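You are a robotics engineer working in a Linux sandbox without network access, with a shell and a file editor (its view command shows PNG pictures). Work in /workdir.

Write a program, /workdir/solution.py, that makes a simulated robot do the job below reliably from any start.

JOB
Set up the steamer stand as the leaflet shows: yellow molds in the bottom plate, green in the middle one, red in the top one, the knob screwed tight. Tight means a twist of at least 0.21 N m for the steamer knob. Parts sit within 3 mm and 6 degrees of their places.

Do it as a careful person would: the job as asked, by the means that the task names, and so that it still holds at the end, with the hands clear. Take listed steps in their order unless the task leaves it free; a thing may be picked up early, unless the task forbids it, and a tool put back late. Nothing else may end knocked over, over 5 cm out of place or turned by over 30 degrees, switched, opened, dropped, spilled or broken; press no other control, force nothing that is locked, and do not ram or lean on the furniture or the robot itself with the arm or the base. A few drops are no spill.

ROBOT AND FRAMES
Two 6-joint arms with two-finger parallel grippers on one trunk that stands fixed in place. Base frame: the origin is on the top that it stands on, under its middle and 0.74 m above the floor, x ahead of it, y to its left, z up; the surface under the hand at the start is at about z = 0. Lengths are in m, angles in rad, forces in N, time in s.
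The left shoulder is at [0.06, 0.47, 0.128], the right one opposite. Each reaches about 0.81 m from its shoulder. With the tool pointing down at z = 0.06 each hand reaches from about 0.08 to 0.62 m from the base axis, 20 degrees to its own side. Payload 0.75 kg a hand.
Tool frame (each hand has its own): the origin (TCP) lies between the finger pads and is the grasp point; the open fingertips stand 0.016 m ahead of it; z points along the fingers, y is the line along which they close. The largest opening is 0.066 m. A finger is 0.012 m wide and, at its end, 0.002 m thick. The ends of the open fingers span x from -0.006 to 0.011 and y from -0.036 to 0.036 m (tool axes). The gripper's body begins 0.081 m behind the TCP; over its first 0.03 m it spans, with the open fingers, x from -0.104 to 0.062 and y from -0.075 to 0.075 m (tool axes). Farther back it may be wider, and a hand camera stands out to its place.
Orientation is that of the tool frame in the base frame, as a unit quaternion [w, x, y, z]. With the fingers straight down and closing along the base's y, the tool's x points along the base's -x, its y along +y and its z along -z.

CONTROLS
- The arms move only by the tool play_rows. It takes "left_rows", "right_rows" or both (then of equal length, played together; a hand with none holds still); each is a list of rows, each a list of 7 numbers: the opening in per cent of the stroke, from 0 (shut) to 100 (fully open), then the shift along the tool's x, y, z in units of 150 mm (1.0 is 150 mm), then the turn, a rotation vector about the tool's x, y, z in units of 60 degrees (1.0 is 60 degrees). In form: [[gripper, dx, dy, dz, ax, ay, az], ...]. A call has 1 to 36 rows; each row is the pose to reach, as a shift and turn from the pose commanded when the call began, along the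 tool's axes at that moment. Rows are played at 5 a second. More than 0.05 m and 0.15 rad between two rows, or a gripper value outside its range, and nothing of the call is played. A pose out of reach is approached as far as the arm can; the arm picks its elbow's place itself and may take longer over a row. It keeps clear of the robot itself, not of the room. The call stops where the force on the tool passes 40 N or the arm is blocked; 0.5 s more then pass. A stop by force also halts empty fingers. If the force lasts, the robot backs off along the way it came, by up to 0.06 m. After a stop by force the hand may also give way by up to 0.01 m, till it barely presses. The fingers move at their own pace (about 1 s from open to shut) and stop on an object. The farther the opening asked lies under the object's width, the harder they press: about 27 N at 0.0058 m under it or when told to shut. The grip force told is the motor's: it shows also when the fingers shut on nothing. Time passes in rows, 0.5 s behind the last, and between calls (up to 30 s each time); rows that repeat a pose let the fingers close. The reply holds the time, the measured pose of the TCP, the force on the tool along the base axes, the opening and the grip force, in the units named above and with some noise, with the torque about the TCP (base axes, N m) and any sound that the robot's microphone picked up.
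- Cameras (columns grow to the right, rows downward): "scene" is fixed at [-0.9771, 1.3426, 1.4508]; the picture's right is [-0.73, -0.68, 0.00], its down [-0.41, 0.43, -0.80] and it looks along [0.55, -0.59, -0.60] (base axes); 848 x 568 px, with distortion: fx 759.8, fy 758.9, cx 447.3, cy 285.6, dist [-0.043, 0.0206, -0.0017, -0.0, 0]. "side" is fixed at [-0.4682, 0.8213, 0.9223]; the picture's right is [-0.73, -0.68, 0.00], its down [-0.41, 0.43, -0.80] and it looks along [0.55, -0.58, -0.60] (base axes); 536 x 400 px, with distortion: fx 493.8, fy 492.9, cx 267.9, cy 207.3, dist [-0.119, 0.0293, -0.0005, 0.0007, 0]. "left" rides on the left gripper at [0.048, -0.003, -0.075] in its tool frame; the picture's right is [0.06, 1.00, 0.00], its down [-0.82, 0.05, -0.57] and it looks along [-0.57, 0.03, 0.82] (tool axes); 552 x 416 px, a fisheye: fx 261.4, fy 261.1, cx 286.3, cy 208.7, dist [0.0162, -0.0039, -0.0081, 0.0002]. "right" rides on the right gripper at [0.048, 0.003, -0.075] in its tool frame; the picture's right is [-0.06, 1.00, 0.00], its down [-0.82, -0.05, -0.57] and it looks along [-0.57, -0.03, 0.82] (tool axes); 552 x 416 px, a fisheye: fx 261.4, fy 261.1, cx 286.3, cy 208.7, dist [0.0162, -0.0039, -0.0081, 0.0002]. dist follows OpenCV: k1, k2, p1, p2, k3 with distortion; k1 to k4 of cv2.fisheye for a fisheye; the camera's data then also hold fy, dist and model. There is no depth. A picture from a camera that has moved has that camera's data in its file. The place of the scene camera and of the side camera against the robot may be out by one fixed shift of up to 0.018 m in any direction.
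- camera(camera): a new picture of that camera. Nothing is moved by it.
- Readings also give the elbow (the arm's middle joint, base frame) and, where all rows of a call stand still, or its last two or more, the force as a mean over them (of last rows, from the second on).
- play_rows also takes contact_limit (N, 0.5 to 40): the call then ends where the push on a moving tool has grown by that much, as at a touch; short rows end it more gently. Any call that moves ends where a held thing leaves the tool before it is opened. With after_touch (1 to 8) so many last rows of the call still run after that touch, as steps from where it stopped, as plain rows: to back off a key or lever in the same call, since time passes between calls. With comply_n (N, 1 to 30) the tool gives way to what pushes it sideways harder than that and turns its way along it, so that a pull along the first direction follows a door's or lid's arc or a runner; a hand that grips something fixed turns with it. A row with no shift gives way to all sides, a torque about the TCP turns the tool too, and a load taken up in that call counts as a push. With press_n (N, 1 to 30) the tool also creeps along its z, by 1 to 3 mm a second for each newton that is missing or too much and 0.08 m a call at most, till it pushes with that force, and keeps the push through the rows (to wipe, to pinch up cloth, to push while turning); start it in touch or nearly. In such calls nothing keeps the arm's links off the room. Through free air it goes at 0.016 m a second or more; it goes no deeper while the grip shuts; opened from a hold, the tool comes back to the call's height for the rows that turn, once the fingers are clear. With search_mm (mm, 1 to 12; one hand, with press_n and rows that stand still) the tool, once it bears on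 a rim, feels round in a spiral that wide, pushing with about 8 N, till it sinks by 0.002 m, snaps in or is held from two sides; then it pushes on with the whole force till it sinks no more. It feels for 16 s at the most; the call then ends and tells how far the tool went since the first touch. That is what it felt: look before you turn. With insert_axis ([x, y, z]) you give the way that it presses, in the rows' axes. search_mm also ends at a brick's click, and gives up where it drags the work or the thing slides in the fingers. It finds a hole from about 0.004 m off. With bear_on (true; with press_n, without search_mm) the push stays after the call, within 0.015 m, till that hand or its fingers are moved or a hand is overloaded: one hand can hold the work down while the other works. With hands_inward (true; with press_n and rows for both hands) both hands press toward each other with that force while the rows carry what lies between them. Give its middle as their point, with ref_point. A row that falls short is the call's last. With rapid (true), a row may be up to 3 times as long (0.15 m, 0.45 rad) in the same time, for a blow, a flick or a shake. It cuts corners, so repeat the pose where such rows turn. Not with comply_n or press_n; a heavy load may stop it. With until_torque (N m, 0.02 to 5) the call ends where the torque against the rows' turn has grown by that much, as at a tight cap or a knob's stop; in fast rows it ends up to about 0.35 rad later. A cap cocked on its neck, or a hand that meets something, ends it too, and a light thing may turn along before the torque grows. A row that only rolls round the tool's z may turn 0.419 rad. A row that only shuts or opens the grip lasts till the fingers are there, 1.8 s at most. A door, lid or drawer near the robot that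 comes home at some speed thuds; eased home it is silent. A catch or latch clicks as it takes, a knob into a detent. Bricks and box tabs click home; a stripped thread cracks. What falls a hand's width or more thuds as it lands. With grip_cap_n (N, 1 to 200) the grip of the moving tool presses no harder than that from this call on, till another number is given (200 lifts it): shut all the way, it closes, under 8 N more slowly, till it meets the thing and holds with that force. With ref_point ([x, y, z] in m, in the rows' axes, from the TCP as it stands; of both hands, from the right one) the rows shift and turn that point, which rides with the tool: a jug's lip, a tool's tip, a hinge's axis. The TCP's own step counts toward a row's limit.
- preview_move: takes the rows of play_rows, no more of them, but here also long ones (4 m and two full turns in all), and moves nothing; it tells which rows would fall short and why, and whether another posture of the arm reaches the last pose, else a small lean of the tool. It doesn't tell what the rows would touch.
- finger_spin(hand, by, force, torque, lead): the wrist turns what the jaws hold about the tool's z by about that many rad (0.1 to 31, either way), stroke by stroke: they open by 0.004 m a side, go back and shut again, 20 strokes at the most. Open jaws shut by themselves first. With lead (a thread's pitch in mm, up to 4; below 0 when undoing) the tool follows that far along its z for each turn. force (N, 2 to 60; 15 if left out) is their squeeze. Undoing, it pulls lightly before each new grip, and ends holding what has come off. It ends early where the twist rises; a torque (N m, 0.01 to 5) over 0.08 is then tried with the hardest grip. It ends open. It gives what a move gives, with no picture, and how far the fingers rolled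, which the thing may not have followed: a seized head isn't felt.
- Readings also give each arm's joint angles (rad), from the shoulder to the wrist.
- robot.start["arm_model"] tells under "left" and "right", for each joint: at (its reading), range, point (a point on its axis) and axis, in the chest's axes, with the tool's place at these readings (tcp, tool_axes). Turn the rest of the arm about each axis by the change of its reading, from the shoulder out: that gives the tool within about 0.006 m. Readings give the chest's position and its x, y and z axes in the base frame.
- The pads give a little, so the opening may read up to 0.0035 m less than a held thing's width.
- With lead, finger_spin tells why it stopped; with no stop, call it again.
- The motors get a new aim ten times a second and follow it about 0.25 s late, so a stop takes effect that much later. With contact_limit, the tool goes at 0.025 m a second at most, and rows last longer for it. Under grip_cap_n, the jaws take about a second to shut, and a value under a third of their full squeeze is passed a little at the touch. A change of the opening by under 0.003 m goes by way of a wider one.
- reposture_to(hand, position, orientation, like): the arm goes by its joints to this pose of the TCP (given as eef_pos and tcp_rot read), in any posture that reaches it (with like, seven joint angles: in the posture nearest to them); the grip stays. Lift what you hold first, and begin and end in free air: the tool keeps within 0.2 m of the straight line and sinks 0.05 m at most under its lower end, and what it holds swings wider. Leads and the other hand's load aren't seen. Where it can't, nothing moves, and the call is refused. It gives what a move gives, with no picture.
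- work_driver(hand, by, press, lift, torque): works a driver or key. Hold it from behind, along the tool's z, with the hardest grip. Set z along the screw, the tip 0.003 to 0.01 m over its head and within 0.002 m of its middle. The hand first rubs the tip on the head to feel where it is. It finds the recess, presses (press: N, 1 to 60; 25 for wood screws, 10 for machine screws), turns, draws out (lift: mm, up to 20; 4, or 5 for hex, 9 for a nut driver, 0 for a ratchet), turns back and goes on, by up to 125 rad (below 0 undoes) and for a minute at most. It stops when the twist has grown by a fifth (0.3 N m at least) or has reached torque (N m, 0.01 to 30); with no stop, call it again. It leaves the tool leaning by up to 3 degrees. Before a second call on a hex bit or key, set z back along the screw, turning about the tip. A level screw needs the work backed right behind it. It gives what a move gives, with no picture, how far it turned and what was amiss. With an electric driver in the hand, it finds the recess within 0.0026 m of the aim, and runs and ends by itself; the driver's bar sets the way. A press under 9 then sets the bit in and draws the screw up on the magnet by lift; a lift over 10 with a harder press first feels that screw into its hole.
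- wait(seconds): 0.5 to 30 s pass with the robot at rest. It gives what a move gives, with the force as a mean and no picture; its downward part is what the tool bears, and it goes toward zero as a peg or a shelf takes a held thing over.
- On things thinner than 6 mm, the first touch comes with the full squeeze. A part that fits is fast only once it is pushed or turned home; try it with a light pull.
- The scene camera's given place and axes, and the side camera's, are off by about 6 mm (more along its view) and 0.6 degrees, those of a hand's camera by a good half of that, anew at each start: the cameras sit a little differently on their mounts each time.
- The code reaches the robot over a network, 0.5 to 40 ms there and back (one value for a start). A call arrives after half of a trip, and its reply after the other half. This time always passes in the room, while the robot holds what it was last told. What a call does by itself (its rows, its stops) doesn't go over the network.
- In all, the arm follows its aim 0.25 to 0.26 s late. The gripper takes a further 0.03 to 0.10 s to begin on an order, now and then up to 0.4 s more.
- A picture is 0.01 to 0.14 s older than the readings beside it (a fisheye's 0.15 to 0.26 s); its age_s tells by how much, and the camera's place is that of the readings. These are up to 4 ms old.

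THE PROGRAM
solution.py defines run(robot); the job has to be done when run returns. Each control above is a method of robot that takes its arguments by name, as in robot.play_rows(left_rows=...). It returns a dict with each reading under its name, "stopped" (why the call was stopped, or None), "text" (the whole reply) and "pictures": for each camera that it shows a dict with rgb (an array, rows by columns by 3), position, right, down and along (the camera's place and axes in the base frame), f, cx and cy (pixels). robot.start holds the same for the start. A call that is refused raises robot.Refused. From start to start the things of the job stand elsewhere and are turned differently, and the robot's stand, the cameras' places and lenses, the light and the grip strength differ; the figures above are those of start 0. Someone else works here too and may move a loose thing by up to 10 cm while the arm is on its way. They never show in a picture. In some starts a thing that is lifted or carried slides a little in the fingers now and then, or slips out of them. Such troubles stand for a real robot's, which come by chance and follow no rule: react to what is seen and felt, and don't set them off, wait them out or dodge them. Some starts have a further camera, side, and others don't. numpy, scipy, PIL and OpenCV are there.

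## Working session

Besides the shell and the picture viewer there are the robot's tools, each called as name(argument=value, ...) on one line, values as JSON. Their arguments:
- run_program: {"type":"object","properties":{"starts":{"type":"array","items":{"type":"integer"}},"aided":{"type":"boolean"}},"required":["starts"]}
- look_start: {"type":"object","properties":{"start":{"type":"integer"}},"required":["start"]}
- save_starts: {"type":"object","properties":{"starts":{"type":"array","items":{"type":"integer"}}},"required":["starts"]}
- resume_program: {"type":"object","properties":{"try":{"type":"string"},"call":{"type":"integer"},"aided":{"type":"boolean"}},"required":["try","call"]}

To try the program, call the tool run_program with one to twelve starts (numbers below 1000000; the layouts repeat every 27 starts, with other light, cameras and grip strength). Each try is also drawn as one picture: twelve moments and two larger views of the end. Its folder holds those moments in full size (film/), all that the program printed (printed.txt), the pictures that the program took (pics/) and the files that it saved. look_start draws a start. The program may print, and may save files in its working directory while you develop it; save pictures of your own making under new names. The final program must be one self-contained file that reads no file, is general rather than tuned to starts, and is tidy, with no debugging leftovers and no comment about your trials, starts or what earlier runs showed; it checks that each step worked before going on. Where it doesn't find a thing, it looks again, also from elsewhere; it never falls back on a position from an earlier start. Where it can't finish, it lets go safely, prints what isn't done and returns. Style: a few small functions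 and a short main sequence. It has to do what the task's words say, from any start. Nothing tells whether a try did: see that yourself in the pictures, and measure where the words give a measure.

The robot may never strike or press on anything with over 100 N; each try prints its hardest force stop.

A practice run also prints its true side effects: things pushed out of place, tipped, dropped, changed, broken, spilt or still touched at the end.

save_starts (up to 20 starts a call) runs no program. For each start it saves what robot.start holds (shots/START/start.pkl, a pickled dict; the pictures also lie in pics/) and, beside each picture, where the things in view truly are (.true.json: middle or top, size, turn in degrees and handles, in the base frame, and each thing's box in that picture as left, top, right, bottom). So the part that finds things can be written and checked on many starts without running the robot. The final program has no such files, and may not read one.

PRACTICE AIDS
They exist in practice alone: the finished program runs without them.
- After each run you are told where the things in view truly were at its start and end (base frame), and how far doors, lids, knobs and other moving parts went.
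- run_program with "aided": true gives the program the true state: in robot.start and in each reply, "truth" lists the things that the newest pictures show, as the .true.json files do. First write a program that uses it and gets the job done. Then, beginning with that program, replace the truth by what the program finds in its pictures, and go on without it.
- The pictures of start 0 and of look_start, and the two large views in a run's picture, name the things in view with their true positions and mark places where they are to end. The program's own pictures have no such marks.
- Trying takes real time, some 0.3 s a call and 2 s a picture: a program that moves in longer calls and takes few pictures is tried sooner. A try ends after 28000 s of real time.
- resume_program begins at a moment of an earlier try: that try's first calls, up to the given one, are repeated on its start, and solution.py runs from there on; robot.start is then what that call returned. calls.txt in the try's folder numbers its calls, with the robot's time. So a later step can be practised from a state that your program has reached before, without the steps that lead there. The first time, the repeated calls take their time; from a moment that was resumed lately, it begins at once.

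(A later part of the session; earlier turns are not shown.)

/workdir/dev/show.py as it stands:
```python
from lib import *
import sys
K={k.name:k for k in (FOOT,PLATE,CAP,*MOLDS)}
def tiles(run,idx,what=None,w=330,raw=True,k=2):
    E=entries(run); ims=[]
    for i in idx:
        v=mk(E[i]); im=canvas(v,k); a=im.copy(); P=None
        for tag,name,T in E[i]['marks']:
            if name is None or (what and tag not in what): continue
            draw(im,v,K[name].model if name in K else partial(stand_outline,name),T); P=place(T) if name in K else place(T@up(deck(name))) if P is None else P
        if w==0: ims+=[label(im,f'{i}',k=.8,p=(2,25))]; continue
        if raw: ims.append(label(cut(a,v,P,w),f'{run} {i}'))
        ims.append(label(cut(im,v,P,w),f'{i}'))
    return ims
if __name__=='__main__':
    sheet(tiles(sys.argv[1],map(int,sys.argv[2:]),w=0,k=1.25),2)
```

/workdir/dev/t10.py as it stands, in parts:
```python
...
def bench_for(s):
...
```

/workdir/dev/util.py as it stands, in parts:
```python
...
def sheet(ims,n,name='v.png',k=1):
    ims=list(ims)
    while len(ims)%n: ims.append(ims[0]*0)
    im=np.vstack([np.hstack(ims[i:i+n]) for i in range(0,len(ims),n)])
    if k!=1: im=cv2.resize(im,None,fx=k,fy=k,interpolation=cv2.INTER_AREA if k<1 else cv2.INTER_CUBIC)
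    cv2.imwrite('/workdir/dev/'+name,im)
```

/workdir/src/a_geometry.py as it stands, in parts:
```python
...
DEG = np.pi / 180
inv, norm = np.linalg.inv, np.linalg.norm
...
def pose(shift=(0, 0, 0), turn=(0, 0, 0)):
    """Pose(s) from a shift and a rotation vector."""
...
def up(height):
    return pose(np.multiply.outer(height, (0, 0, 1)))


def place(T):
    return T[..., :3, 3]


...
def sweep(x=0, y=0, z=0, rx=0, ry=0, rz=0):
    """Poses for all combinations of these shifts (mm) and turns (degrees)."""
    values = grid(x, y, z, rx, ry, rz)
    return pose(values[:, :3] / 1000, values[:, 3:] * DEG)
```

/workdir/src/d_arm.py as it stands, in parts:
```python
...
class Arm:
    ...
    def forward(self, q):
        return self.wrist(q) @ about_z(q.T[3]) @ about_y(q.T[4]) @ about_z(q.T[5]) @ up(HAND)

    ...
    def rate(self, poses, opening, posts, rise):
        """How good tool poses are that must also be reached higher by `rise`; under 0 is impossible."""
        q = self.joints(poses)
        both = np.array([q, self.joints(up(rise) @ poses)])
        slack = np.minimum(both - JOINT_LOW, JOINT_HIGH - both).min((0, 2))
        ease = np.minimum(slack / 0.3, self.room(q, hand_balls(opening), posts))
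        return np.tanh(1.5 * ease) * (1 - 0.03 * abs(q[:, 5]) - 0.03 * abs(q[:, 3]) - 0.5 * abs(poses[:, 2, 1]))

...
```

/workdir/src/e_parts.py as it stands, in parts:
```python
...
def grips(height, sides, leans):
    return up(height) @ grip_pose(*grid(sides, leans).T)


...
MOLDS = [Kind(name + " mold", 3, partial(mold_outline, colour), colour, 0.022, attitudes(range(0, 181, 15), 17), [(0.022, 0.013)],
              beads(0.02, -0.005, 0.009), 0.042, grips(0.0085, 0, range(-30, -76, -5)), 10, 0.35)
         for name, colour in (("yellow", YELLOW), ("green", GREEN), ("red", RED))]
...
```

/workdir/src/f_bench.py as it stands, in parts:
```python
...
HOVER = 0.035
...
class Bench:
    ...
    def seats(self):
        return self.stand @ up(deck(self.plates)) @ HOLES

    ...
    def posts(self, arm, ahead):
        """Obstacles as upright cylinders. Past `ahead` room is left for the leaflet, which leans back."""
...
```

run_program(starts=[0,3,5,31,37,9], aided=true)

```text
start 0: the program ran to its end; ended at 700 s after 314 calls; force stops 0; side effects: st mold00 is still touched; picture: runs/014_start0/film.png
truly, at the start (base frame, m): steamer foot middle [0.223, 0.068, 0.091], turned 30.0 degrees; steamer plate middle [0.217, 0.468, 0.033], turned -179.0 degrees; batter mold middle [0.245, -0.101, 0.024], turned -95.0 degrees; batter mold middle [0.302, -0.241, 0.024], turned -95.0 degrees; batter mold middle [0.378, -0.18, 0.024], turned -95.0 degrees; steamer plate middle [0.201, 0.259, 0.033], turned 29.0 degrees; batter mold middle [0.239, -0.167, 0.024], turned -95.0 degrees; batter mold middle [0.315, -0.107, 0.024], turned -95.0 degrees; batter mold middle [0.372, -0.247, 0.024], turned -95.0 degrees; steamer plate middle [0.399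, 0.347, 0.033], turned -32.0 degrees; batter mold middle [0.233, -0.234, 0.024], turned -95.0 degrees; batter mold middle [0.309, -0.174, 0.024], turned -95.0 degrees; batter mold middle [0.404, -0.101, 0.024], turned -109.0 degrees; steamer knob middle [0.296, -0.311, 0.028], turned -95.0 degrees; steamer mold board middle [0.305, -0.207, 0.005], turned -95.0 degrees; steamer stand leaflet middle [0.586, -0.038, 0.133], turned -87.0 degrees
truly, at the end (base frame, m): steamer foot middle [0.187, 0.013, 0.091], turned 32.0 degrees; steamer plate middle [0.217, 0.468, 0.033], turned -179.0 degrees; batter mold middle [0.245, -0.096, 0.042], turned -95.0 degrees; batter mold middle [0.302, -0.24, 0.024], turned -95.0 degrees; batter mold middle [0.378, -0.18, 0.024], turned -95.0 degrees; steamer plate middle [0.187, 0.013, 0.053], turned 105.0 degrees; batter mold middle [0.239, -0.167, 0.024], turned -95.0 degrees; batter mold middle [0.315, -0.107, 0.024], turned -95.0 degrees; batter mold middle [0.372, -0.247, 0.024], turned -95.0 degrees; steamer plate middle [0.399, 0.347, 0.033], turned -32.0 degrees; batter mold middle [0.233, -0.234, 0.024], turned -95.0 degrees; batter mold middle [0.309, -0.174, 0.024], turned -95.0 degrees; batter mold middle [0.404, -0.101, 0.024], turned -109.0 degrees; steamer knob middle [0.296, -0.311, 0.028], turned -95.0 degrees; steamer mold board middle [0.305, -0.207, 0.005], turned -95.0 degrees; steamer plate board middle [0.333, 0.349, 0.005], turned -92.0 degrees
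Trouble: the right arm has no clear way
Trouble: the right arm has no clear way
Trouble: the right arm has no clear way
Trouble: the right arm has no clear way
Trouble: the right arm has no clear way
Trouble: the right arm has no clear way
Not done: yellow molds, plate 2, green molds, plate 3, red molds, knob

start 3: the program ran to its end; ended at 1315 s after 612 calls; force stops 0; side effects: none; picture: runs/014_start3/film.png
truly, at the start (base frame, m): steamer foot middle [0.262, -0.001, 0.091], turned -36.0 degrees; steamer plate middle [0.276, 0.394, 0.033], turned -90.0 degrees; batter mold middle [0.248, -0.162, 0.024], turned -86.0 degrees; batter mold middle [0.327, -0.291, 0.024], turned -86.0 degrees; batter mold middle [0.392, -0.22, 0.024], turned -86.0 degrees; steamer plate middle [0.197, 0.221, 0.032], turned -125.0 degrees; batter mold middle [0.253, -0.229, 0.024], turned -86.0 degrees; batter mold middle [0.318, -0.158, 0.024], turned -86.0 degrees; batter mold middle [0.397, -0.287, 0.024], turned -86.0 degrees; steamer plate middle [0.406, 0.32, 0.033], turned -30.0 degrees; batter mold middle [0.257, -0.296, 0.024], turned -86.0 degrees; batter mold middle [0.322, -0.225, 0.024], turned -86.0 degrees; batter mold middle [0.388, -0.153, 0.024], turned -86.0 degrees; steamer knob middle [0.332, -0.362, 0.028], turned -86.0 degrees; steamer mold board middle [0.325, -0.257, 0.005], turned -86.0 degrees; steamer stand leaflet middle [0.605, 0.03, 0.133], turned -90.0 degrees
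truly, at the end (base frame, m): steamer foot middle [0.188, 0.065, 0.091], turned -32.0 degrees; steamer plate middle [0.188, 0.065, 0.143], turned -19.0 degrees; batter mold middle [0.159, 0.095, 0.033], turned 27.0 degrees; batter mold middle [0.175, 0.026, 0.033], turned -13.0 degrees; batter mold middle [0.226, 0.074, 0.033], turned 96.0 degrees; steamer plate middle [0.187, 0.065, 0.053], turned -17.0 degrees; batter mold middle [0.226, 0.075, 0.078], turned -62.0 degrees; batter mold middle [0.16, 0.094, 0.078], turned 107.0 degrees; batter mold middle [0.176, 0.028, 0.078], turned 46.0 degrees; steamer plate middle [0.188, 0.066, 0.098], turned -136.0 degrees; batter mold middle [0.175, 0.028, 0.123], turned 35.0 degrees; batter mold middle [0.226, 0.073, 0.123], turned -37.0 degrees; batter mold middle [0.162, 0.095, 0.123], turned 47.0 degrees; steamer knob middle [0.332, -0.362, 0.028], turned -86.0 degrees; steamer mold board middle [0.325, -0.257, 0.005], turned -86.0 degrees; steamer plate board middle [0.34, 0.32, 0.005], turned -90.0 degrees
Trouble: the stand is not where it was
Trouble: the stand is not where it was
Trouble: the stand is not where it was
Trouble: the stand is not where it was
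Trouble: the stand is not where it was
Trouble: the stand is not where it was
Trouble: the stand is not where it was
Trouble: the stand is not where it was
Not done: red molds, knob

start 5: the program ran to its end; ended at 668 s after 290 calls; force stops 0; side effects: st mold00 is still touched; picture: runs/014_start5/film.png
truly, at the start (base frame, m): steamer foot middle [0.303, 0.082, 0.091], turned 51.0 degrees; steamer plate middle [0.276, 0.444, 0.033], turned -90.0 degrees; batter mold middle [0.248, -0.098, 0.024], turned -90.0 degrees; batter mold middle [0.319, -0.232, 0.024], turned -90.0 degrees; batter mold middle [0.441, -0.16, 0.018], turned -81.0 degrees; steamer plate middle [0.276, 0.296, 0.033], turned -90.0 degrees; batter mold middle [0.194, -0.158, 0.018], turned 21.0 degrees; batter mold middle [0.318, -0.098, 0.024], turned -90.0 degrees; batter mold middle [0.405, -0.229, 0.024], turned 109.0 degrees; steamer plate middle [0.406, 0.37, 0.033], turned -30.0 degrees; batter mold middle [0.249, -0.232, 0.024], turned -90.0 degrees; batter mold middle [0.318, -0.165, 0.024], turned -90.0 degrees; batter mold middle [0.388, -0.098, 0.024], turned -90.0 degrees; steamer knob middle [0.319, -0.303, 0.028], turned -90.0 degrees; steamer mold board middle [0.319, -0.198, 0.005], turned -90.0 degrees; steamer plate board middle [0.34, 0.37, 0.005], turned -90.0 degrees
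truly, at the end (base frame, m): steamer foot middle [0.19, 0.009, 0.091], turned 29.0 degrees; steamer plate middle [0.276, 0.444, 0.033], turned -90.0 degrees; batter mold middle [0.247, -0.102, 0.042], turned -88.0 degrees; batter mold middle [0.319, -0.232, 0.024], turned -90.0 degrees; batter mold middle [0.441, -0.16, 0.018], turned -81.0 degrees; steamer plate middle [0.19, 0.009, 0.053], turned -14.0 degrees; batter mold middle [0.194, -0.158, 0.018], turned 21.0 degrees; batter mold middle [0.318, -0.098, 0.024], turned -90.0 degrees; batter mold middle [0.405, -0.229, 0.024], turned 109.0 degrees; steamer plate middle [0.406, 0.37, 0.033], turned -30.0 degrees; batter mold middle [0.249, -0.232, 0.024], turned -90.0 degrees; batter mold middle [0.318, -0.165, 0.024], turned -90.0 degrees; batter mold middle [0.388, -0.098, 0.024], turned -90.0 degrees; steamer knob middle [0.319, -0.303, 0.028], turned -90.0 degrees; steamer mold board middle [0.319, -0.198, 0.005], turned -90.0 degrees; steamer plate board middle [0.34, 0.37, 0.005], turned -90.0 degrees
Trouble: the right arm has no clear way
Trouble: the right arm has no clear way
Trouble: the stand is not where it was
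Trouble: the right arm has no clear way
Trouble: the right arm has no clear way
Trouble: the right arm has no clear way
Not done: yellow molds, plate 2, green molds, plate 3, red molds, knob

start 31: the program ran to its end; ended at 813 s after 344 calls; force stops 0; side effects: none; picture: runs/014_start31/film.png
truly, at the start (base frame, m): steamer foot middle [0.176, 0.076, 0.091], turned 109.0 degrees; steamer plate middle [0.226, 0.394, 0.033], turned -90.0 degrees; batter mold middle [0.166, -0.129, 0.024], turned 174.0 degrees; batter mold middle [0.253, -0.285, 0.024], turned -98.0 degrees; batter mold middle [0.387, -0.231, 0.018], turned 167.0 degrees; steamer plate middle [0.226, 0.246, 0.033], turned -90.0 degrees; batter mold middle [0.192, -0.209, 0.024], turned -98.0 degrees; batter mold middle [0.271, -0.152, 0.024], turned -98.0 degrees; batter mold middle [0.322, -0.295, 0.024], turned -98.0 degrees; steamer plate middle [0.356, 0.32, 0.033], turned -30.0 degrees; batter mold middle [0.183, -0.276, 0.024], turned -98.0 degrees; batter mold middle [0.262, -0.219, 0.024], turned -98.0 degrees; batter mold middle [0.34, -0.162, 0.024], turned -98.0 degrees; steamer knob middle [0.243, -0.356, 0.028], turned -98.0 degrees; steamer mold board middle [0.257, -0.252, 0.005], turned -98.0 degrees; steamer stand leaflet middle [0.567, 0.016, 0.133], turned -89.0 degrees
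truly, at the end (base frame, m): steamer foot middle [0.301, 0.029, 0.091], turned 112.0 degrees; steamer plate middle [0.226, 0.394, 0.033], turned -90.0 degrees; batter mold middle [0.281, 0.063, 0.032], turned 152.0 degrees; batter mold middle [0.342, 0.029, 0.033], turned -102.0 degrees; batter mold middle [0.281, 0.062, 0.045], turned -100.0 degrees; steamer plate middle [0.301, 0.03, 0.053], turned -29.0 degrees; batter mold middle [0.192, -0.209, 0.024], turned -98.0 degrees; batter mold middle [0.271, -0.152, 0.024], turned -98.0 degrees; batter mold middle [0.322, -0.295, 0.024], turned -98.0 degrees; steamer plate middle [0.356, 0.32, 0.033], turned -30.0 degrees; batter mold middle [0.183, -0.276, 0.024], turned -98.0 degrees; batter mold middle [0.262, -0.219, 0.024], turned -98.0 degrees; batter mold middle [0.34, -0.162, 0.024], turned -98.0 degrees; steamer knob middle [0.243, -0.356, 0.028], turned -98.0 degrees; steamer stand leaflet middle [0.567, 0.016, 0.133], turned -89.0 degrees; steamer plate board middle [0.29, 0.32, 0.005], turned -90.0 degrees
Trouble: a yellow mold has left its hole
Trouble: the right arm has no clear way
Trouble: the yellow mold does not sit in its hole
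Trouble: the stand is not where it was
Trouble: the right hand met something
Trouble: the right arm has no clear way
Not done: yellow molds, plate 2, green molds, plate 3, red molds, knob

start 37: the program ran to its end; ended at 784 s after 344 calls; force stops 0; side effects: none; picture: runs/014_start37/film.png
truly, at the start (base frame, m): steamer foot middle [0.349, -0.004, 0.091], turned -153.0 degrees; steamer plate middle [0.211, 0.444, 0.033], turned 93.0 degrees; batter mold middle [0.27, -0.141, 0.024], turned -96.0 degrees; batter mold middle [0.326, -0.282, 0.024], turned -96.0 degrees; batter mold middle [0.44, -0.223, 0.024], turned -41.0 degrees; steamer plate middle [0.301, 0.216, 0.032], turned -4.0 degrees; batter mold middle [0.263, -0.208, 0.024], turned -96.0 degrees; batter mold middle [0.34, -0.149, 0.024], turned -96.0 degrees; batter mold middle [0.395, -0.289, 0.024], turned -96.0 degrees; steamer plate middle [0.475, 0.396, 0.033], turned 83.0 degrees; batter mold middle [0.256, -0.275, 0.024], turned -96.0 degrees; batter mold middle [0.333, -0.215, 0.024], turned -96.0 degrees; batter mold middle [0.467, -0.152, 0.018], turned 98.0 degrees; steamer knob middle [0.337, -0.346, 0.028], turned 38.0 degrees; steamer mold board middle [0.329, -0.248, 0.005], turned -96.0 degrees; steamer stand leaflet middle [0.612, 0.043, 0.133], turned -92.0 degrees
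truly, at the end (base frame, m): steamer foot middle [0.21, 0.029, 0.091], turned -173.0 degrees; steamer plate middle [0.211, 0.444, 0.033], turned 93.0 degrees; batter mold middle [0.179, 0.053, 0.033], turned 120.0 degrees; batter mold middle [0.205, -0.011, 0.033], turned -75.0 degrees; batter mold middle [0.248, 0.044, 0.033], turned 130.0 degrees; steamer plate middle [0.21, 0.029, 0.053], turned -128.0 degrees; batter mold middle [0.263, -0.208, 0.024], turned -96.0 degrees; batter mold middle [0.34, -0.149, 0.024], turned -96.0 degrees; batter mold middle [0.395, -0.289, 0.024], turned -96.0 degrees; steamer plate middle [0.477, 0.397, 0.033], turned 83.0 degrees; batter mold middle [0.256, -0.275, 0.024], turned -96.0 degrees; batter mold middle [0.333, -0.215, 0.024], turned -96.0 degrees; batter mold middle [0.467, -0.152, 0.018], turned 98.0 degrees; steamer knob middle [0.337, -0.346, 0.028], turned 38.0 degrees; steamer mold board middle [0.329, -0.248, 0.005], turned -96.0 degrees; steamer stand leaflet middle [0.612, 0.043, 0.133], turned -92.0 degrees
Trouble: the right hand met something
Trouble: the stand is not where it was
Trouble: the stand is not where it was
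Trouble: the stand is not where it was
Trouble: the stand is not where it was
Trouble: the stand is not where it was
Trouble: the stand is not where it was
Not done: plate 2, green molds, plate 3, red molds, knob

start 9: the program ran to its end; ended at 353 s after 130 calls; force stops 0; side effects: none; picture: runs/014_start9/film.png
truly, at the start (base frame, m): steamer foot middle [0.319, -0.005, 0.091], turned 71.0 degrees; steamer plate middle [0.222, 0.427, 0.033], turned 3.0 degrees; batter mold middle [0.196, -0.145, 0.019], turned -53.0 degrees; batter mold middle [0.316, -0.289, 0.024], turned -91.0 degrees; batter mold middle [0.443, -0.217, 0.018], turned -93.0 degrees; steamer plate middle [0.282, 0.252, 0.033], turned -86.0 degrees; batter mold middle [0.246, -0.221, 0.024], turned -91.0 degrees; batter mold middle [0.317, -0.155, 0.024], turned -91.0 degrees; batter mold middle [0.386, -0.289, 0.024], turned -91.0 degrees; steamer plate middle [0.406, 0.335, 0.033], turned -26.0 degrees; batter mold middle [0.246, -0.288, 0.024], turned -91.0 degrees; batter mold middle [0.316, -0.222, 0.024], turned -91.0 degrees; batter mold middle [0.442, -0.161, 0.018], turned -7.0 degrees; steamer knob middle [0.315, -0.36, 0.028], turned -91.0 degrees; steamer mold board middle [0.316, -0.255, 0.005], turned -91.0 degrees; steamer plate board middle [0.341, 0.33, 0.005], turned -86.0 degrees
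truly, at the end (base frame, m): steamer foot middle [0.319, -0.005, 0.091], turned 71.0 degrees; steamer plate middle [0.222, 0.427, 0.033], turned 3.0 degrees; batter mold middle [0.196, -0.145, 0.019], turned -53.0 degrees; batter mold middle [0.316, -0.289, 0.024], turned -91.0 degrees; batter mold middle [0.443, -0.217, 0.018], turned -93.0 degrees; steamer plate middle [0.282, 0.252, 0.033], turned -86.0 degrees; batter mold middle [0.246, -0.221, 0.024], turned -91.0 degrees; batter mold middle [0.317, -0.155, 0.024], turned -91.0 degrees; batter mold middle [0.386, -0.289, 0.024], turned -91.0 degrees; steamer plate middle [0.406, 0.335, 0.033], turned -26.0 degrees; batter mold middle [0.246, -0.288, 0.024], turned -91.0 degrees; batter mold middle [0.316, -0.222, 0.024], turned -91.0 degrees; batter mold middle [0.442, -0.161, 0.018], turned -7.0 degrees; steamer knob middle [0.315, -0.36, 0.028], turned -91.0 degrees; steamer mold board middle [0.316, -0.255, 0.005], turned -91.0 degrees; steamer stand leaflet middle [0.612, -0.01, 0.133], turned -93.0 degrees
Trouble: the foot is no longer there
Trouble: the foot is no longer there
Trouble: the foot is no longer there
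Trouble: the foot is no longer there
Trouble: the foot is no longer there
Trouble: the foot is no longer there
Not done: foot, plate 1, yellow molds, plate 2, green molds, plate 3, red molds, knob
```

```bash
cd /workdir; for d in runs/014*; do echo $d; grep -E "TROUBLE|CRASH|END|cpu|Error" $d/trace.txt | cut -c1-170; done
```

```text
runs/014_start0
35 TROUBLE the right arm has no clear way
44 TROUBLE the right arm has no clear way
55 TROUBLE the right arm has no clear way
64 TROUBLE the right arm has no clear way
73 TROUBLE the right arm has no clear way
82 TROUBLE the right arm has no clear way
END  foot r0 z91 t0 y32;
END plate r456 z33 t0 y61; r396 z33 t0 y88; r0 z53 t0 y105;
END  mold r278 z24 t0; r272 z24 t0; r187 z24 t0; r175 z24 t0; r319 z24 t0; r251 z24 t0; r223 z24 t0; r245 z24 t0; r123 z42 t0;
END  knob r342 z28 t0 y265;
82 cpu 196.8629
runs/014_start3
36 TROUBLE the stand is not where it was
90 TROUBLE the stand is not where it was
116 TROUBLE the stand is not where it was
140 TROUBLE the stand is not where it was
148 TROUBLE the stand is not where it was
156 TROUBLE the stand is not where it was
164 TROUBLE the stand is not where it was
172 TROUBLE the stand is not where it was
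END  foot r0 z91 t0 y328;
END plate r1 z53 t0 y103; r1 z98 t0 y104; r0 z143 t0 y101;
END  mold r42 z33 t0; r41 z33 t0; r39 z33 t0; r39 z78 t0; r40 z78 t0; r39 z78 t0; r39 z123 t0; r39 z123 t0; r40 z123 t0;
END  knob r451 z28 t0 y274;
172 cpu 327.9845
runs/014_start31
57 TROUBLE a yellow mold has left its hole
63 TROUBLE the right arm has no clear way
75 TROUBLE the yellow mold does not sit in its hole
81 TROUBLE the stand is not where it was
93 TROUBLE the right hand met something
100 TROUBLE the right arm has no clear way
END  foot r0 z91 t0 y112;
END plate r373 z33 t0 y30; r296 z33 t0 y90; r1 z53 t0 y91;
END  mold r262 z24 t0; r183 z24 t0; r325 z24 t0; r327 z24 t0; r251 z24 t0; r195 z24 t0; r39 z32 t0; r41 z33 t0; r39 z45 t0;
END  knob r389 z28 t0 y262;
100 cpu 236.1918
runs/014_start37
35 TROUBLE the right hand met something
68 TROUBLE the stand is not where it was
74 TROUBLE the stand is not where it was
80 TROUBLE the stand is not where it was
86 TROUBLE the stand is not where it was
92 TROUBLE the stand is not where it was
98 TROUBLE the stand is not where it was
END  foot r0 z91 t0 y187;
END plate r415 z33 t0 y93; r455 z33 t0 y83; r0 z53 t0 y112;
END  mold r314 z18 t23; r243 z24 t0; r220 z24 t0; r368 z24 t0; r307 z24 t0; r273 z24 t0; r39 z33 t0; r40 z33 t0; r41 z33 t0;
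END  knob r396 z28 t0 y38;
98 cpu 223.3778
runs/014_start5
33 TROUBLE the right arm has no clear way
44 TROUBLE the right arm has no clear way
50 TROUBLE the stand is not where it was
61 TROUBLE the right arm has no clear way
72 TROUBLE the right arm has no clear way
83 TROUBLE the right arm has no clear way
END  foot r0 z91 t0 y29;
END plate r443 z33 t0 y30; r421 z33 t0 y90; r0 z53 t0 y106;
END  mold r303 z18 t31; r167 z18 t59; r273 z24 t0; r167 z24 t0; r321 z24 t0; r248 z24 t0; r216 z24 t0; r225 z24 t0; r125 z42 t0;
END  knob r338 z28 t0 y270;
83 cpu 190.3743
runs/014_start9
22 TROUBLE the foot is no longer there
30 TROUBLE the foot is no longer there
36 TROUBLE the foot is no longer there
44 TROUBLE the foot is no longer there
52 TROUBLE the foot is no longer there
60 TROUBLE the foot is no longer there
END  foot r0 z91 t0 y71;
END plate r443 z33 t0 y3; r260 z33 t0 y34; r351 z33 t0 y94;
END  mold r246 z18 t23; r199 z18 t25; r186 z19 t38; r284 z24 t0; r228 z24 t0; r150 z24 t0; r292 z24 t0; r292 z24 t0; r217 z24 t0;
END  knob r355 z28 t0 y269;
60 cpu 157.4909
```

```bash
cd /workdir && for s in 0 3 31 5; do grep -E "offsets|foot to" runs/014_start$s/trace.txt | cut -c1-150; done; echo; grep -E "again|plan" runs/014_start9/trace.txt | head -4; echo;  grep -vE " seen " runs/014_start0/trace.txt | awk '$1>=31 && $1<=35' | cut -c1-140; echo; grep -B1 "TROUBLE the stand" runs/014_start{3,37,5,31}/trace.txt | grep " stand [0-9]" | cut -c10-100 | awk 'NR<6||NR>8&&NR<11||NR>14'; grep "on deck" runs/014_start31/trace.txt | head -3 | cut -c1-140; grep " stand " runs/014_start31/trace.txt | head -3
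```

```text
16 offsets [ 0.   0.5 -0.2  0.3  0.1  2.9 -0.3  0.2 -0.7  0.9  0.5 -3.5] [0.2235 0.0685] [7, 7] [0.4  0.88 1.74]
20 foot to [188.5  13.5   0. ] t[0. 0.] h-0.0
18 offsets [ 2.1  0.3 -0.  -2.2  2.2 -2.7 -1.4 -0.1  0.   4.3 -1.   1.4] [0.2651 0.0004] [7, 7] [0.46 0.97 1.67]
22 foot to [190.1  65.4   0. ] t[0. 0.] h-0.0
19 offsets [-1.2  1.1 -1.2  3.4  2.4 -0.5  1.8  0.2 -0.3  0.6 -2.5  1.5] [0.1672 0.0794] [5, 7] [0.6  1.61 4.13]
23 foot to [292.2  29.4   0. ] t[0. 0.] h-0.0
16 offsets [-2.2  0.8 -1.1  3.6  0.7  0.9  0.7  0.1 -0.1 -1.2  0.8 -5.3] [0.2952 0.0812] [7, 7] [0.58 0.96 2.29]
20 foot to [180.2  11.2   0. ] t[0. 0.] h-0.0

20 plan foot 0 0.99 0.98
22 again foot [320.  -11.7  -3.4] t[ 0.1 -0. ] h-0.2 0.45
28 plan foot 0 0.99 0.98
30 again foot [319.3 -11.   -2.7] t[0.2 0. ] h-0.0 0.49

32 again yellow mold [246.8 -99.8  25.9] t[ 0.2 -0.1] h-0.0 0.81
32 plan yellow mold 0 0.92 0.52
34 again yellow mold [ 247.5 -100.5   26.3] t[0. 0.] h0.0 0.76
35 in hand yellow mold [ 248.1 -100.2   43. ] t[0.2 0.5] h0.3 slid [ 0.   1.2 -0.6] t[ 0.1 -0.2] h-0.0 [0.71, 0.72] 0.041
35 TROUBLE the right arm has no clear way

start3/trace.txt-36 stand 1 [191.3  69.   -1.8] t[ 0.4 -0.2] h-111.5 0.38
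start3/trace.txt-90 stand 2 [192.7  66.6  -1.2] t[-0.   0.3] h-103.8 0.37
start3/trace.txt-116 stand 3 [192.9  66.7  -1.5] t[-0.3  0.3] h-116.4 0.36
start3/trace.txt-140 stand 3 [189.2  64.4  -3.1] t[0.1 0. ] h-96.1 0.39
start3/trace.txt-148 stand 3 [189.3  64.4  -3.2] t[ 0.1 -0. ] h-111.3 0.4
start37/trace.txt-68 stand 1 [219.3  24.6  -2.4] t[-0.5 -0. ] h-95.2 0.36
start37/trace.txt-74 stand 1 [217.5  25.   -1.3] t[-0.1 -0.2] h-110.5 0.36
start5/trace.txt-50 stand 1 [181.9   9.6  -7. ] t[ 0.3 -0. ] h-104.7 0.39
start31/trace.txt-81 stand 1 [292.8  30.4  -1.5] t[0.6 0.3] h-113.8 0.38
57 on deck yellow mold [274.9  -5.6  29.5] t[-0. -0.] h-0.0 off [ 1.1  0.1 -2.2] t[ 0.3 -0.6] h115.5 0.38
57 on deck yellow mold [269.6  64.9  29.8] t[ 0. -0.] h-0.0 off [ 0.4 -0.1 -2.1] t[0.4 0.5] h-124.5 0.44
63 on deck yellow mold [267.9  64.7  23.7] t[-0. -0.] h-0.0 off [ 1.   2.2 -8.9] t[0.3 0.5] h-124.0 0.45
30 stand 0 [293.9  29.4   0.2] t[ 0.2 -0.1] h-114.9 0.48
31 stand 1 [294.8  28.8  -0.8] t[ 0.4 -0.1] h-114.8 0.49
37 stand 1 [292.2  40.3   0.8] t[ 0. -1.] h-113.7 0.71
```

```bash
cd /workdir/dev && python3 -c "
from show import *
sheet(tiles('014_start9',(21,22),None,0,k=1)+tiles('014_start3',(36,90,140),None,0,k=1)+tiles('014_start37',(68,74),None,0,k=1)+tiles('014_start31',(56,57),None,0,k=1),3)"
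```

```text
(no output)
```

View /workdir/dev/v.png

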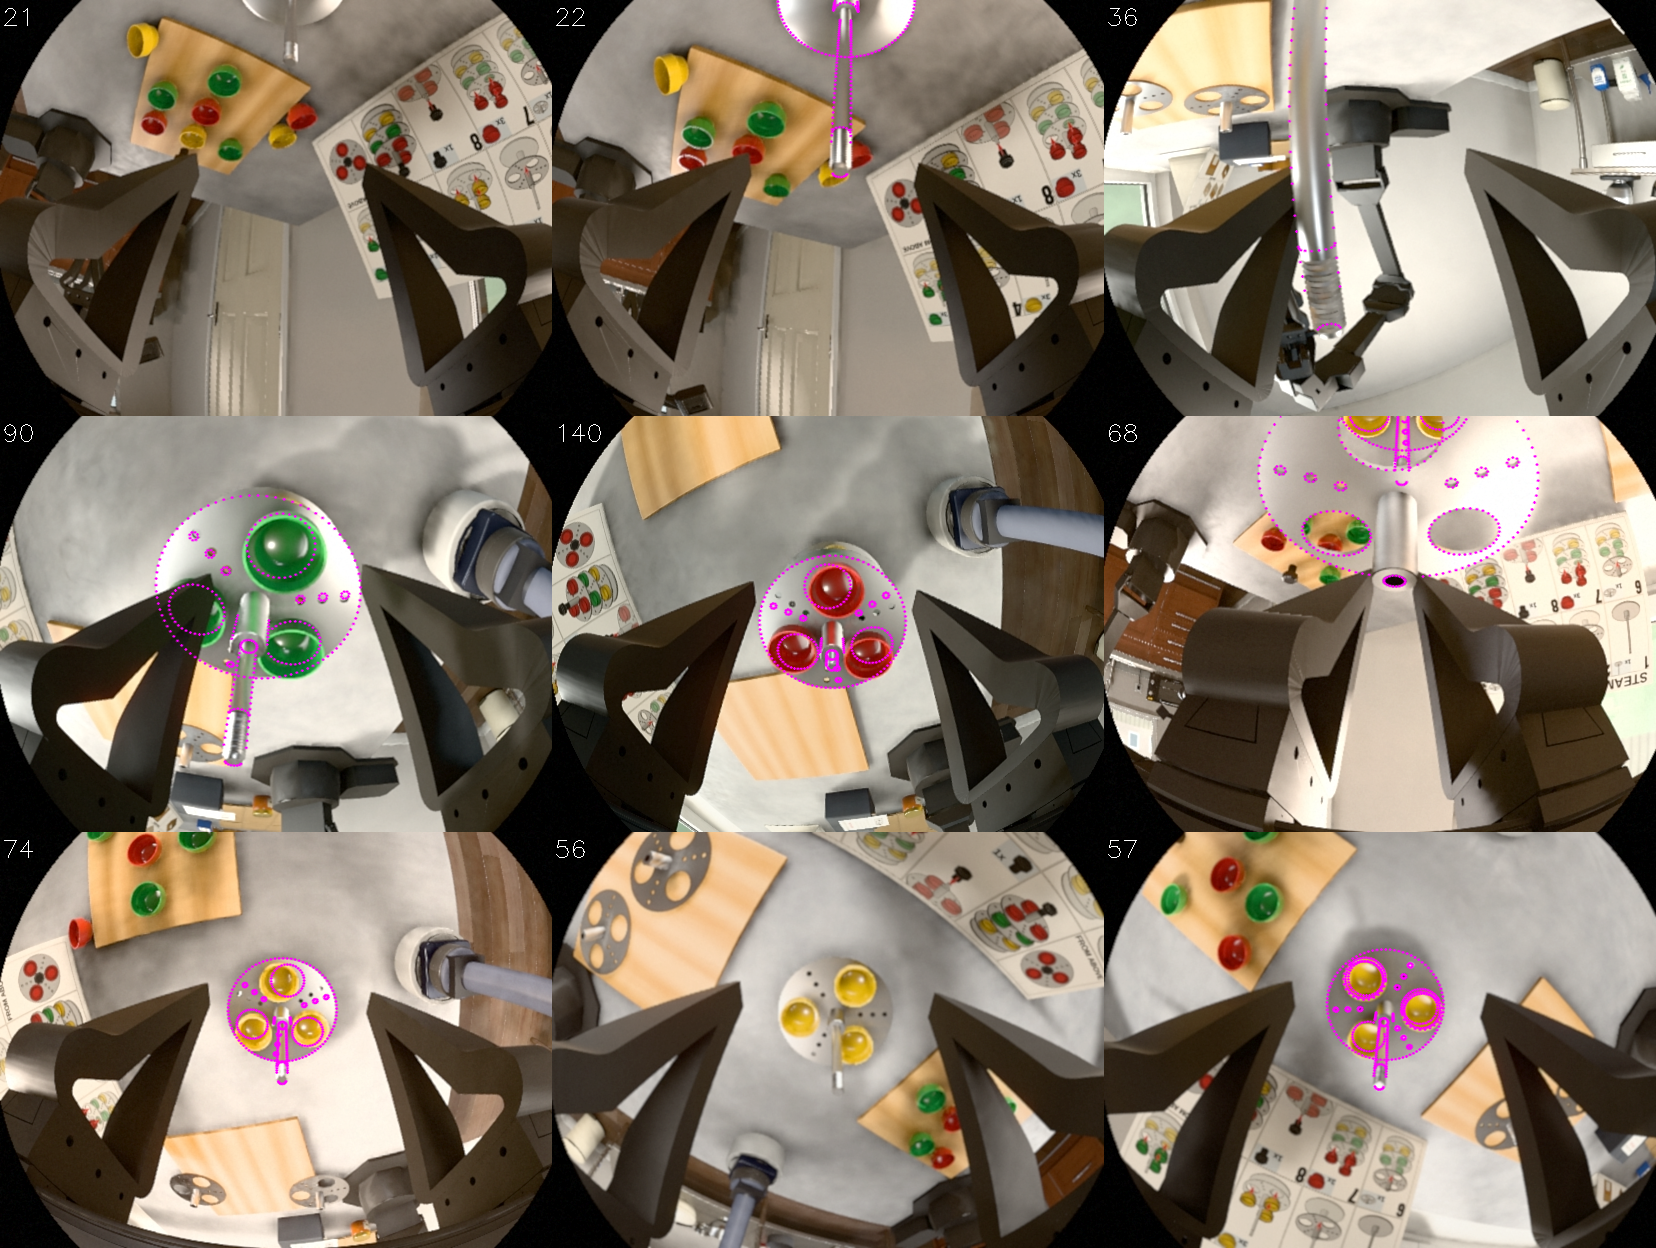

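```bash
cd /workdir && for k in "again [a-z]* mold" "again plate" "seated" "on deck" " stand [0-9]"; do echo -n "$k: "; cat runs/014*/trace.txt | grep -E "$k" | awk '{print $NF}' | sort -n | awk '{a[NR]=$1}END{print NR,a[1],a[2],a[3],a[4],a[5],a[int(NR/4)],a[int(NR/2)]}'; done; cat runs/014_start{3,37}/trace.txt | grep -E "seated| down" | sed 's/.*off//; s/h-*[0-9.]* / /' | tr '\n' ';' | tr -s ' '; echo; cat runs/014*/trace.txt | grep peck | cut -d']' -f1,2 | tr '\n' ';' | tr -s ' '; echo
cat > dev/t12.py <<'EOF'
from t10 import *
b=bench_for(9); b.loose=[]; arm=b.right; turns=sweep(rz=np.arange(0,360,10))
for y in (.09,.06,.03,0,-.03):
    row=[]
    for x in (.17,.2,.23,.26,.29,.32):
        sc=[]
        for a in range(0,360,15):
            r=[]
            for tier in (1,3):
                b.stand=pose((x,y,0),(0,0,a*DEG)); b.plates=tier; b.filled=[1,2]; T=up(.004)@b.seats()[0]
                r.append(max(arm.rate(T@turns@g,.052,b.posts(arm,T[0,3]+.04),HOVER).max() for g in MOLDS[0].grips[:2]))
            sc.append(min(r))
        sc=np.reshape(sc,(3,8)).min(0); row.append(f'{sc.max():.2f}@{sc.argmax()*15-120} ({sc[1]:.2f},{sc[0]:.2f})')
    print(y,*row)
EOF
cd dev; python3 t12.py
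```

```text
again [a-z]* mold: 51 0.37 0.43 0.44 0.46 0.47 0.51 0.58
again plate: 8 0.57 0.58 0.59 0.6 0.79 0.58 0.6
seated: 14 0.44 0.47 0.48 0.49 0.5 0.48 0.52
on deck: 38 0.35 0.36 0.36 0.37 0.38 0.4 0.54
 stand [0-9]: 88 0.33 0.34 0.36 0.36 0.36 0.44 0.54
29 down True [-0.1 -0.2 0.6] [-0.4, -0.4, 2.3];34 down True [0.2 0.3 5.4];48 down True [ 0.4 -0.6 4.6]; [ 0.1 -1.4 0.8] t[-0.3 -0.4] 0.54;60 down True [-0.6 -0.5 3.4]; [ 0.4 -0.5 0.6] t[ 0.1 -0.1] 0.5;69 down True [0.1 0.7 0. ] [1.4, -1.4, 1.7];74 down True [-0.2 -0.6 5.2]; [-1.1 0.4 0.7] t[0.1 0. ] 0.44;80 down True [-0.3 0.3 3.9]; [0.4 0. 0.7] t[ 0.1 -0.3] 0.73;88 down True [ 0.5 -0.3 3.6];103 down True [0.2 0.9 0.7] [0.1, 1.2, 4.4];108 down True [0.1 0.4 3.6]; [-0.5 0.4 0.3] t[-0.1 0.5] 0.52;128 down True [-0.7 0.2 2.2]; [-1.4 0.4 0.6] t[-0. -0.3] 0.55;136 down True [ 0.5 -0.6 3.4]; [-0.8 0.6 0.3] t[0.4 0. ] 0.75;28 down True [-1.5 0.3 0.6] [-1.9, 0.7, 5.3];47 down True [-0.7 -1.7 0.9]; [-2.3 0.8 -1.5] t[0.2 0.1] 0.47;53 down True [ 0.8 -0.4 2.6]; [ 0.4 -0.6 0.4] t[-0.2 -0.1] 0.56;59 down True [ 0.3 -0.3 5.5]; [-0.1 0.4 0.5] t[0.4 0. ] 0.74;
27 peck [0 0 0] False [ 0.5 -0.5 -3. ;29 peck [0 0 0] True [ 0.2 0.1 -5.5;29 peck [0 0 0] True [-0. 0.2 -5.4;69 peck [0 0 0] True [ 0.3 0.7 -8.3;103 peck [0 0 0] True [-0.2 1. -8.1;30 peck [0 0 0] True [ 0.6 0.2 -6.8;28 peck [0 0 0] True [-0.6 0.9 -7. ;27 peck [0 0 0] True [-0.5 0.3 -6. ;
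0.09 -0.12@-75 (-0.69,-0.66) 0.54@-90 (0.47,0.47) 0.82@-105 (0.82,0.70) 0.71@-105 (0.71,0.70) 0.70@-105 (0.70,0.70) 0.49@-120 (-0.53,0.49)
0.06 0.14@-75 (-0.54,-0.54) 0.69@-75 (0.47,0.56) 0.85@-120 (0.81,0.85) 0.88@-105 (0.88,0.85) 0.83@-120 (0.79,0.83) 0.79@-120 (0.70,0.79)
0.03 0.33@-30 (-0.52,-0.38) 0.82@-75 (0.56,0.71) 0.86@-120 (0.81,0.86) 0.89@-105 (0.89,0.89) 0.89@-120 (0.89,0.89) 0.89@-120 (0.82,0.89)
0 0.69@-30 (0.47,0.54) 0.83@-30 (0.79,0.76) 0.89@-90 (0.85,0.88) 0.89@-120 (0.89,0.89) 0.89@-120 (0.89,0.89) 0.89@-120 (0.89,0.89)
-0.03 0.76@-30 (0.50,0.52) 0.88@-30 (0.83,0.79) 0.90@-105 (0.90,0.90) 0.90@-120 (0.89,0.90) 0.90@-120 (0.89,0.90) 0.89@-120 (0.89,0.89)
```

```bash
cd /workdir/dev && cat > t13.py <<'EOF'
from t10 import *
import sys
b=bench_for(9); A={a.name:a for a in b.arms}
for d in sorted(glob.glob(f'../runs/{sys.argv[1]}*')):
    P=pickle.load(open(d+'/plays.pkl','rb'))
    for h in A:
        Q=[p for p in P if p['hand']==h and p['tag'][0]=='follow' and 'sink' not in p['tag']]
        if len(Q)<30: continue
        e=np.array([p['q']-p['c'][-1] for p in Q]); w=np.array([p['c'][-2]-p['c'][max(-len(p['c']),-4)] if len(p['c'])>2 else np.zeros(6) for p in Q]); out=[]
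        for j in range(6):
            u,dn=e[w[:,j]>.004,j],e[w[:,j]<-.004,j]; out.append(f'{500*(np.median(u)+np.median(dn)):.0f}/{500*(np.median(dn)-np.median(u)):.1f}~{500*(u.std()+dn.std()):.1f}')
        print(d[-7:],h[0],*out)
    for p in P:
        if 'settle' in p['tag']:
            a=A[p['hand']]; m=place(a.forward(p['q']+p['offsets'])-a.forward(p['want']))*1000
            if norm(m)>5.5: print('   miss',p['view'],p['load'],m.round(1),'moved',((p['want']-p['offsets']-p['q0'])*1000).round(),'err',((p['q']+p['offsets']-p['want'])*1000).round(),'sag',(p['sag']*1000).round(),p['reply'][p['hand']+'_force'])
EOF
python3 t13.py 014 | cut -c1-200 | tr -s ' '
```

```text
_start0 l -1/4.5~2.6 10/4.3~5.7 11/9.6~3.6 -1/2.9~3.7 -0/1.5~4.8 -1/4.8~3.7
_start0 r 0/4.3~1.7 14/10.6~4.9 10/7.5~3.6 0/4.5~4.9 -0/0.1~3.4 0/4.3~4.3
_start3 l 0/4.7~2.5 13/7.7~5.7 10/8.5~4.0 -1/2.0~4.8 0/2.0~4.5 0/4.5~4.4
_start3 r 0/4.6~2.4 13/8.0~5.4 10/8.8~4.6 0/4.7~4.7 -1/2.0~3.9 -1/6.4~3.6
start31 l -0/4.5~3.0 10/5.5~6.0 13/10.0~5.2 1/3.2~3.6 -1/2.1~3.9 -0/5.7~4.1
start31 r -2/5.8~3.5 17/9.4~8.7 9/7.1~8.8 -0/4.3~4.2 -1/1.7~5.5 -1/5.1~4.1
 miss 38 yellow mold [ 0.4 -1.4 -6.2] moved [ 1. -9. 9. -9. -6. 4.] err [-2. 9. 3. 2. -0. -2.] sag [-2. 15. 8. 2. 0. 1.] [2.7, 9.6, -1.0]
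 miss 38 yellow mold [ 0.5 -0.3 -5.9] moved [ 2. -9. -3. -2. 0. 2.] err [-1. 8. 4. -0. -7. -0.] sag [-3. 18. 8. 3. 0. 1.] [1.5, 5.1, -2.6]
 miss 94 yellow mold [ 1.3 -0.8 7.7] moved [ 10. 48. -17. -13. -25. 12.] err [ -1. -16. 6. -4. 1. 6.] sag [-1. 21. 9. -1. -1. -2.] [-3.0, -11.7, 4.6]
start37 l 0/5.0~2.5 15/6.6~6.2 7/6.8~7.6 -0/2.9~4.6 1/1.3~4.4 -1/5.6~3.6
start37 r 1/5.6~2.7 16/9.6~6.8 8/6.7~4.2 -1/4.0~5.0 1/0.5~3.1 0/5.1~4.3
 miss 36 yellow mold [-0.5 -2.8 -8.3] moved [-4. -9. 12. -6. -2. -0.] err [ 0. 9. 13. -1. -5. 4.] sag [ 2. 17. 6. -0. -2. 2.] [0.2, 8.9, -1.9]
_start5 l -0/5.5~2.7 12/4.7~6.7 9/5.9~5.9 1/1.5~3.8 0/2.0~4.1 1/5.8~4.3
_start5 r -1/4.3~2.4 16/9.6~5.7 8/7.4~4.0 -2/4.2~4.7 -1/1.1~3.7 -0/6.2~3.6
_start9 l 1/3.1~3.9 11/6.8~4.9 11/6.9~7.3 2/5.4~2.0 -0/1.7~5.2 0/4.4~4.0
```

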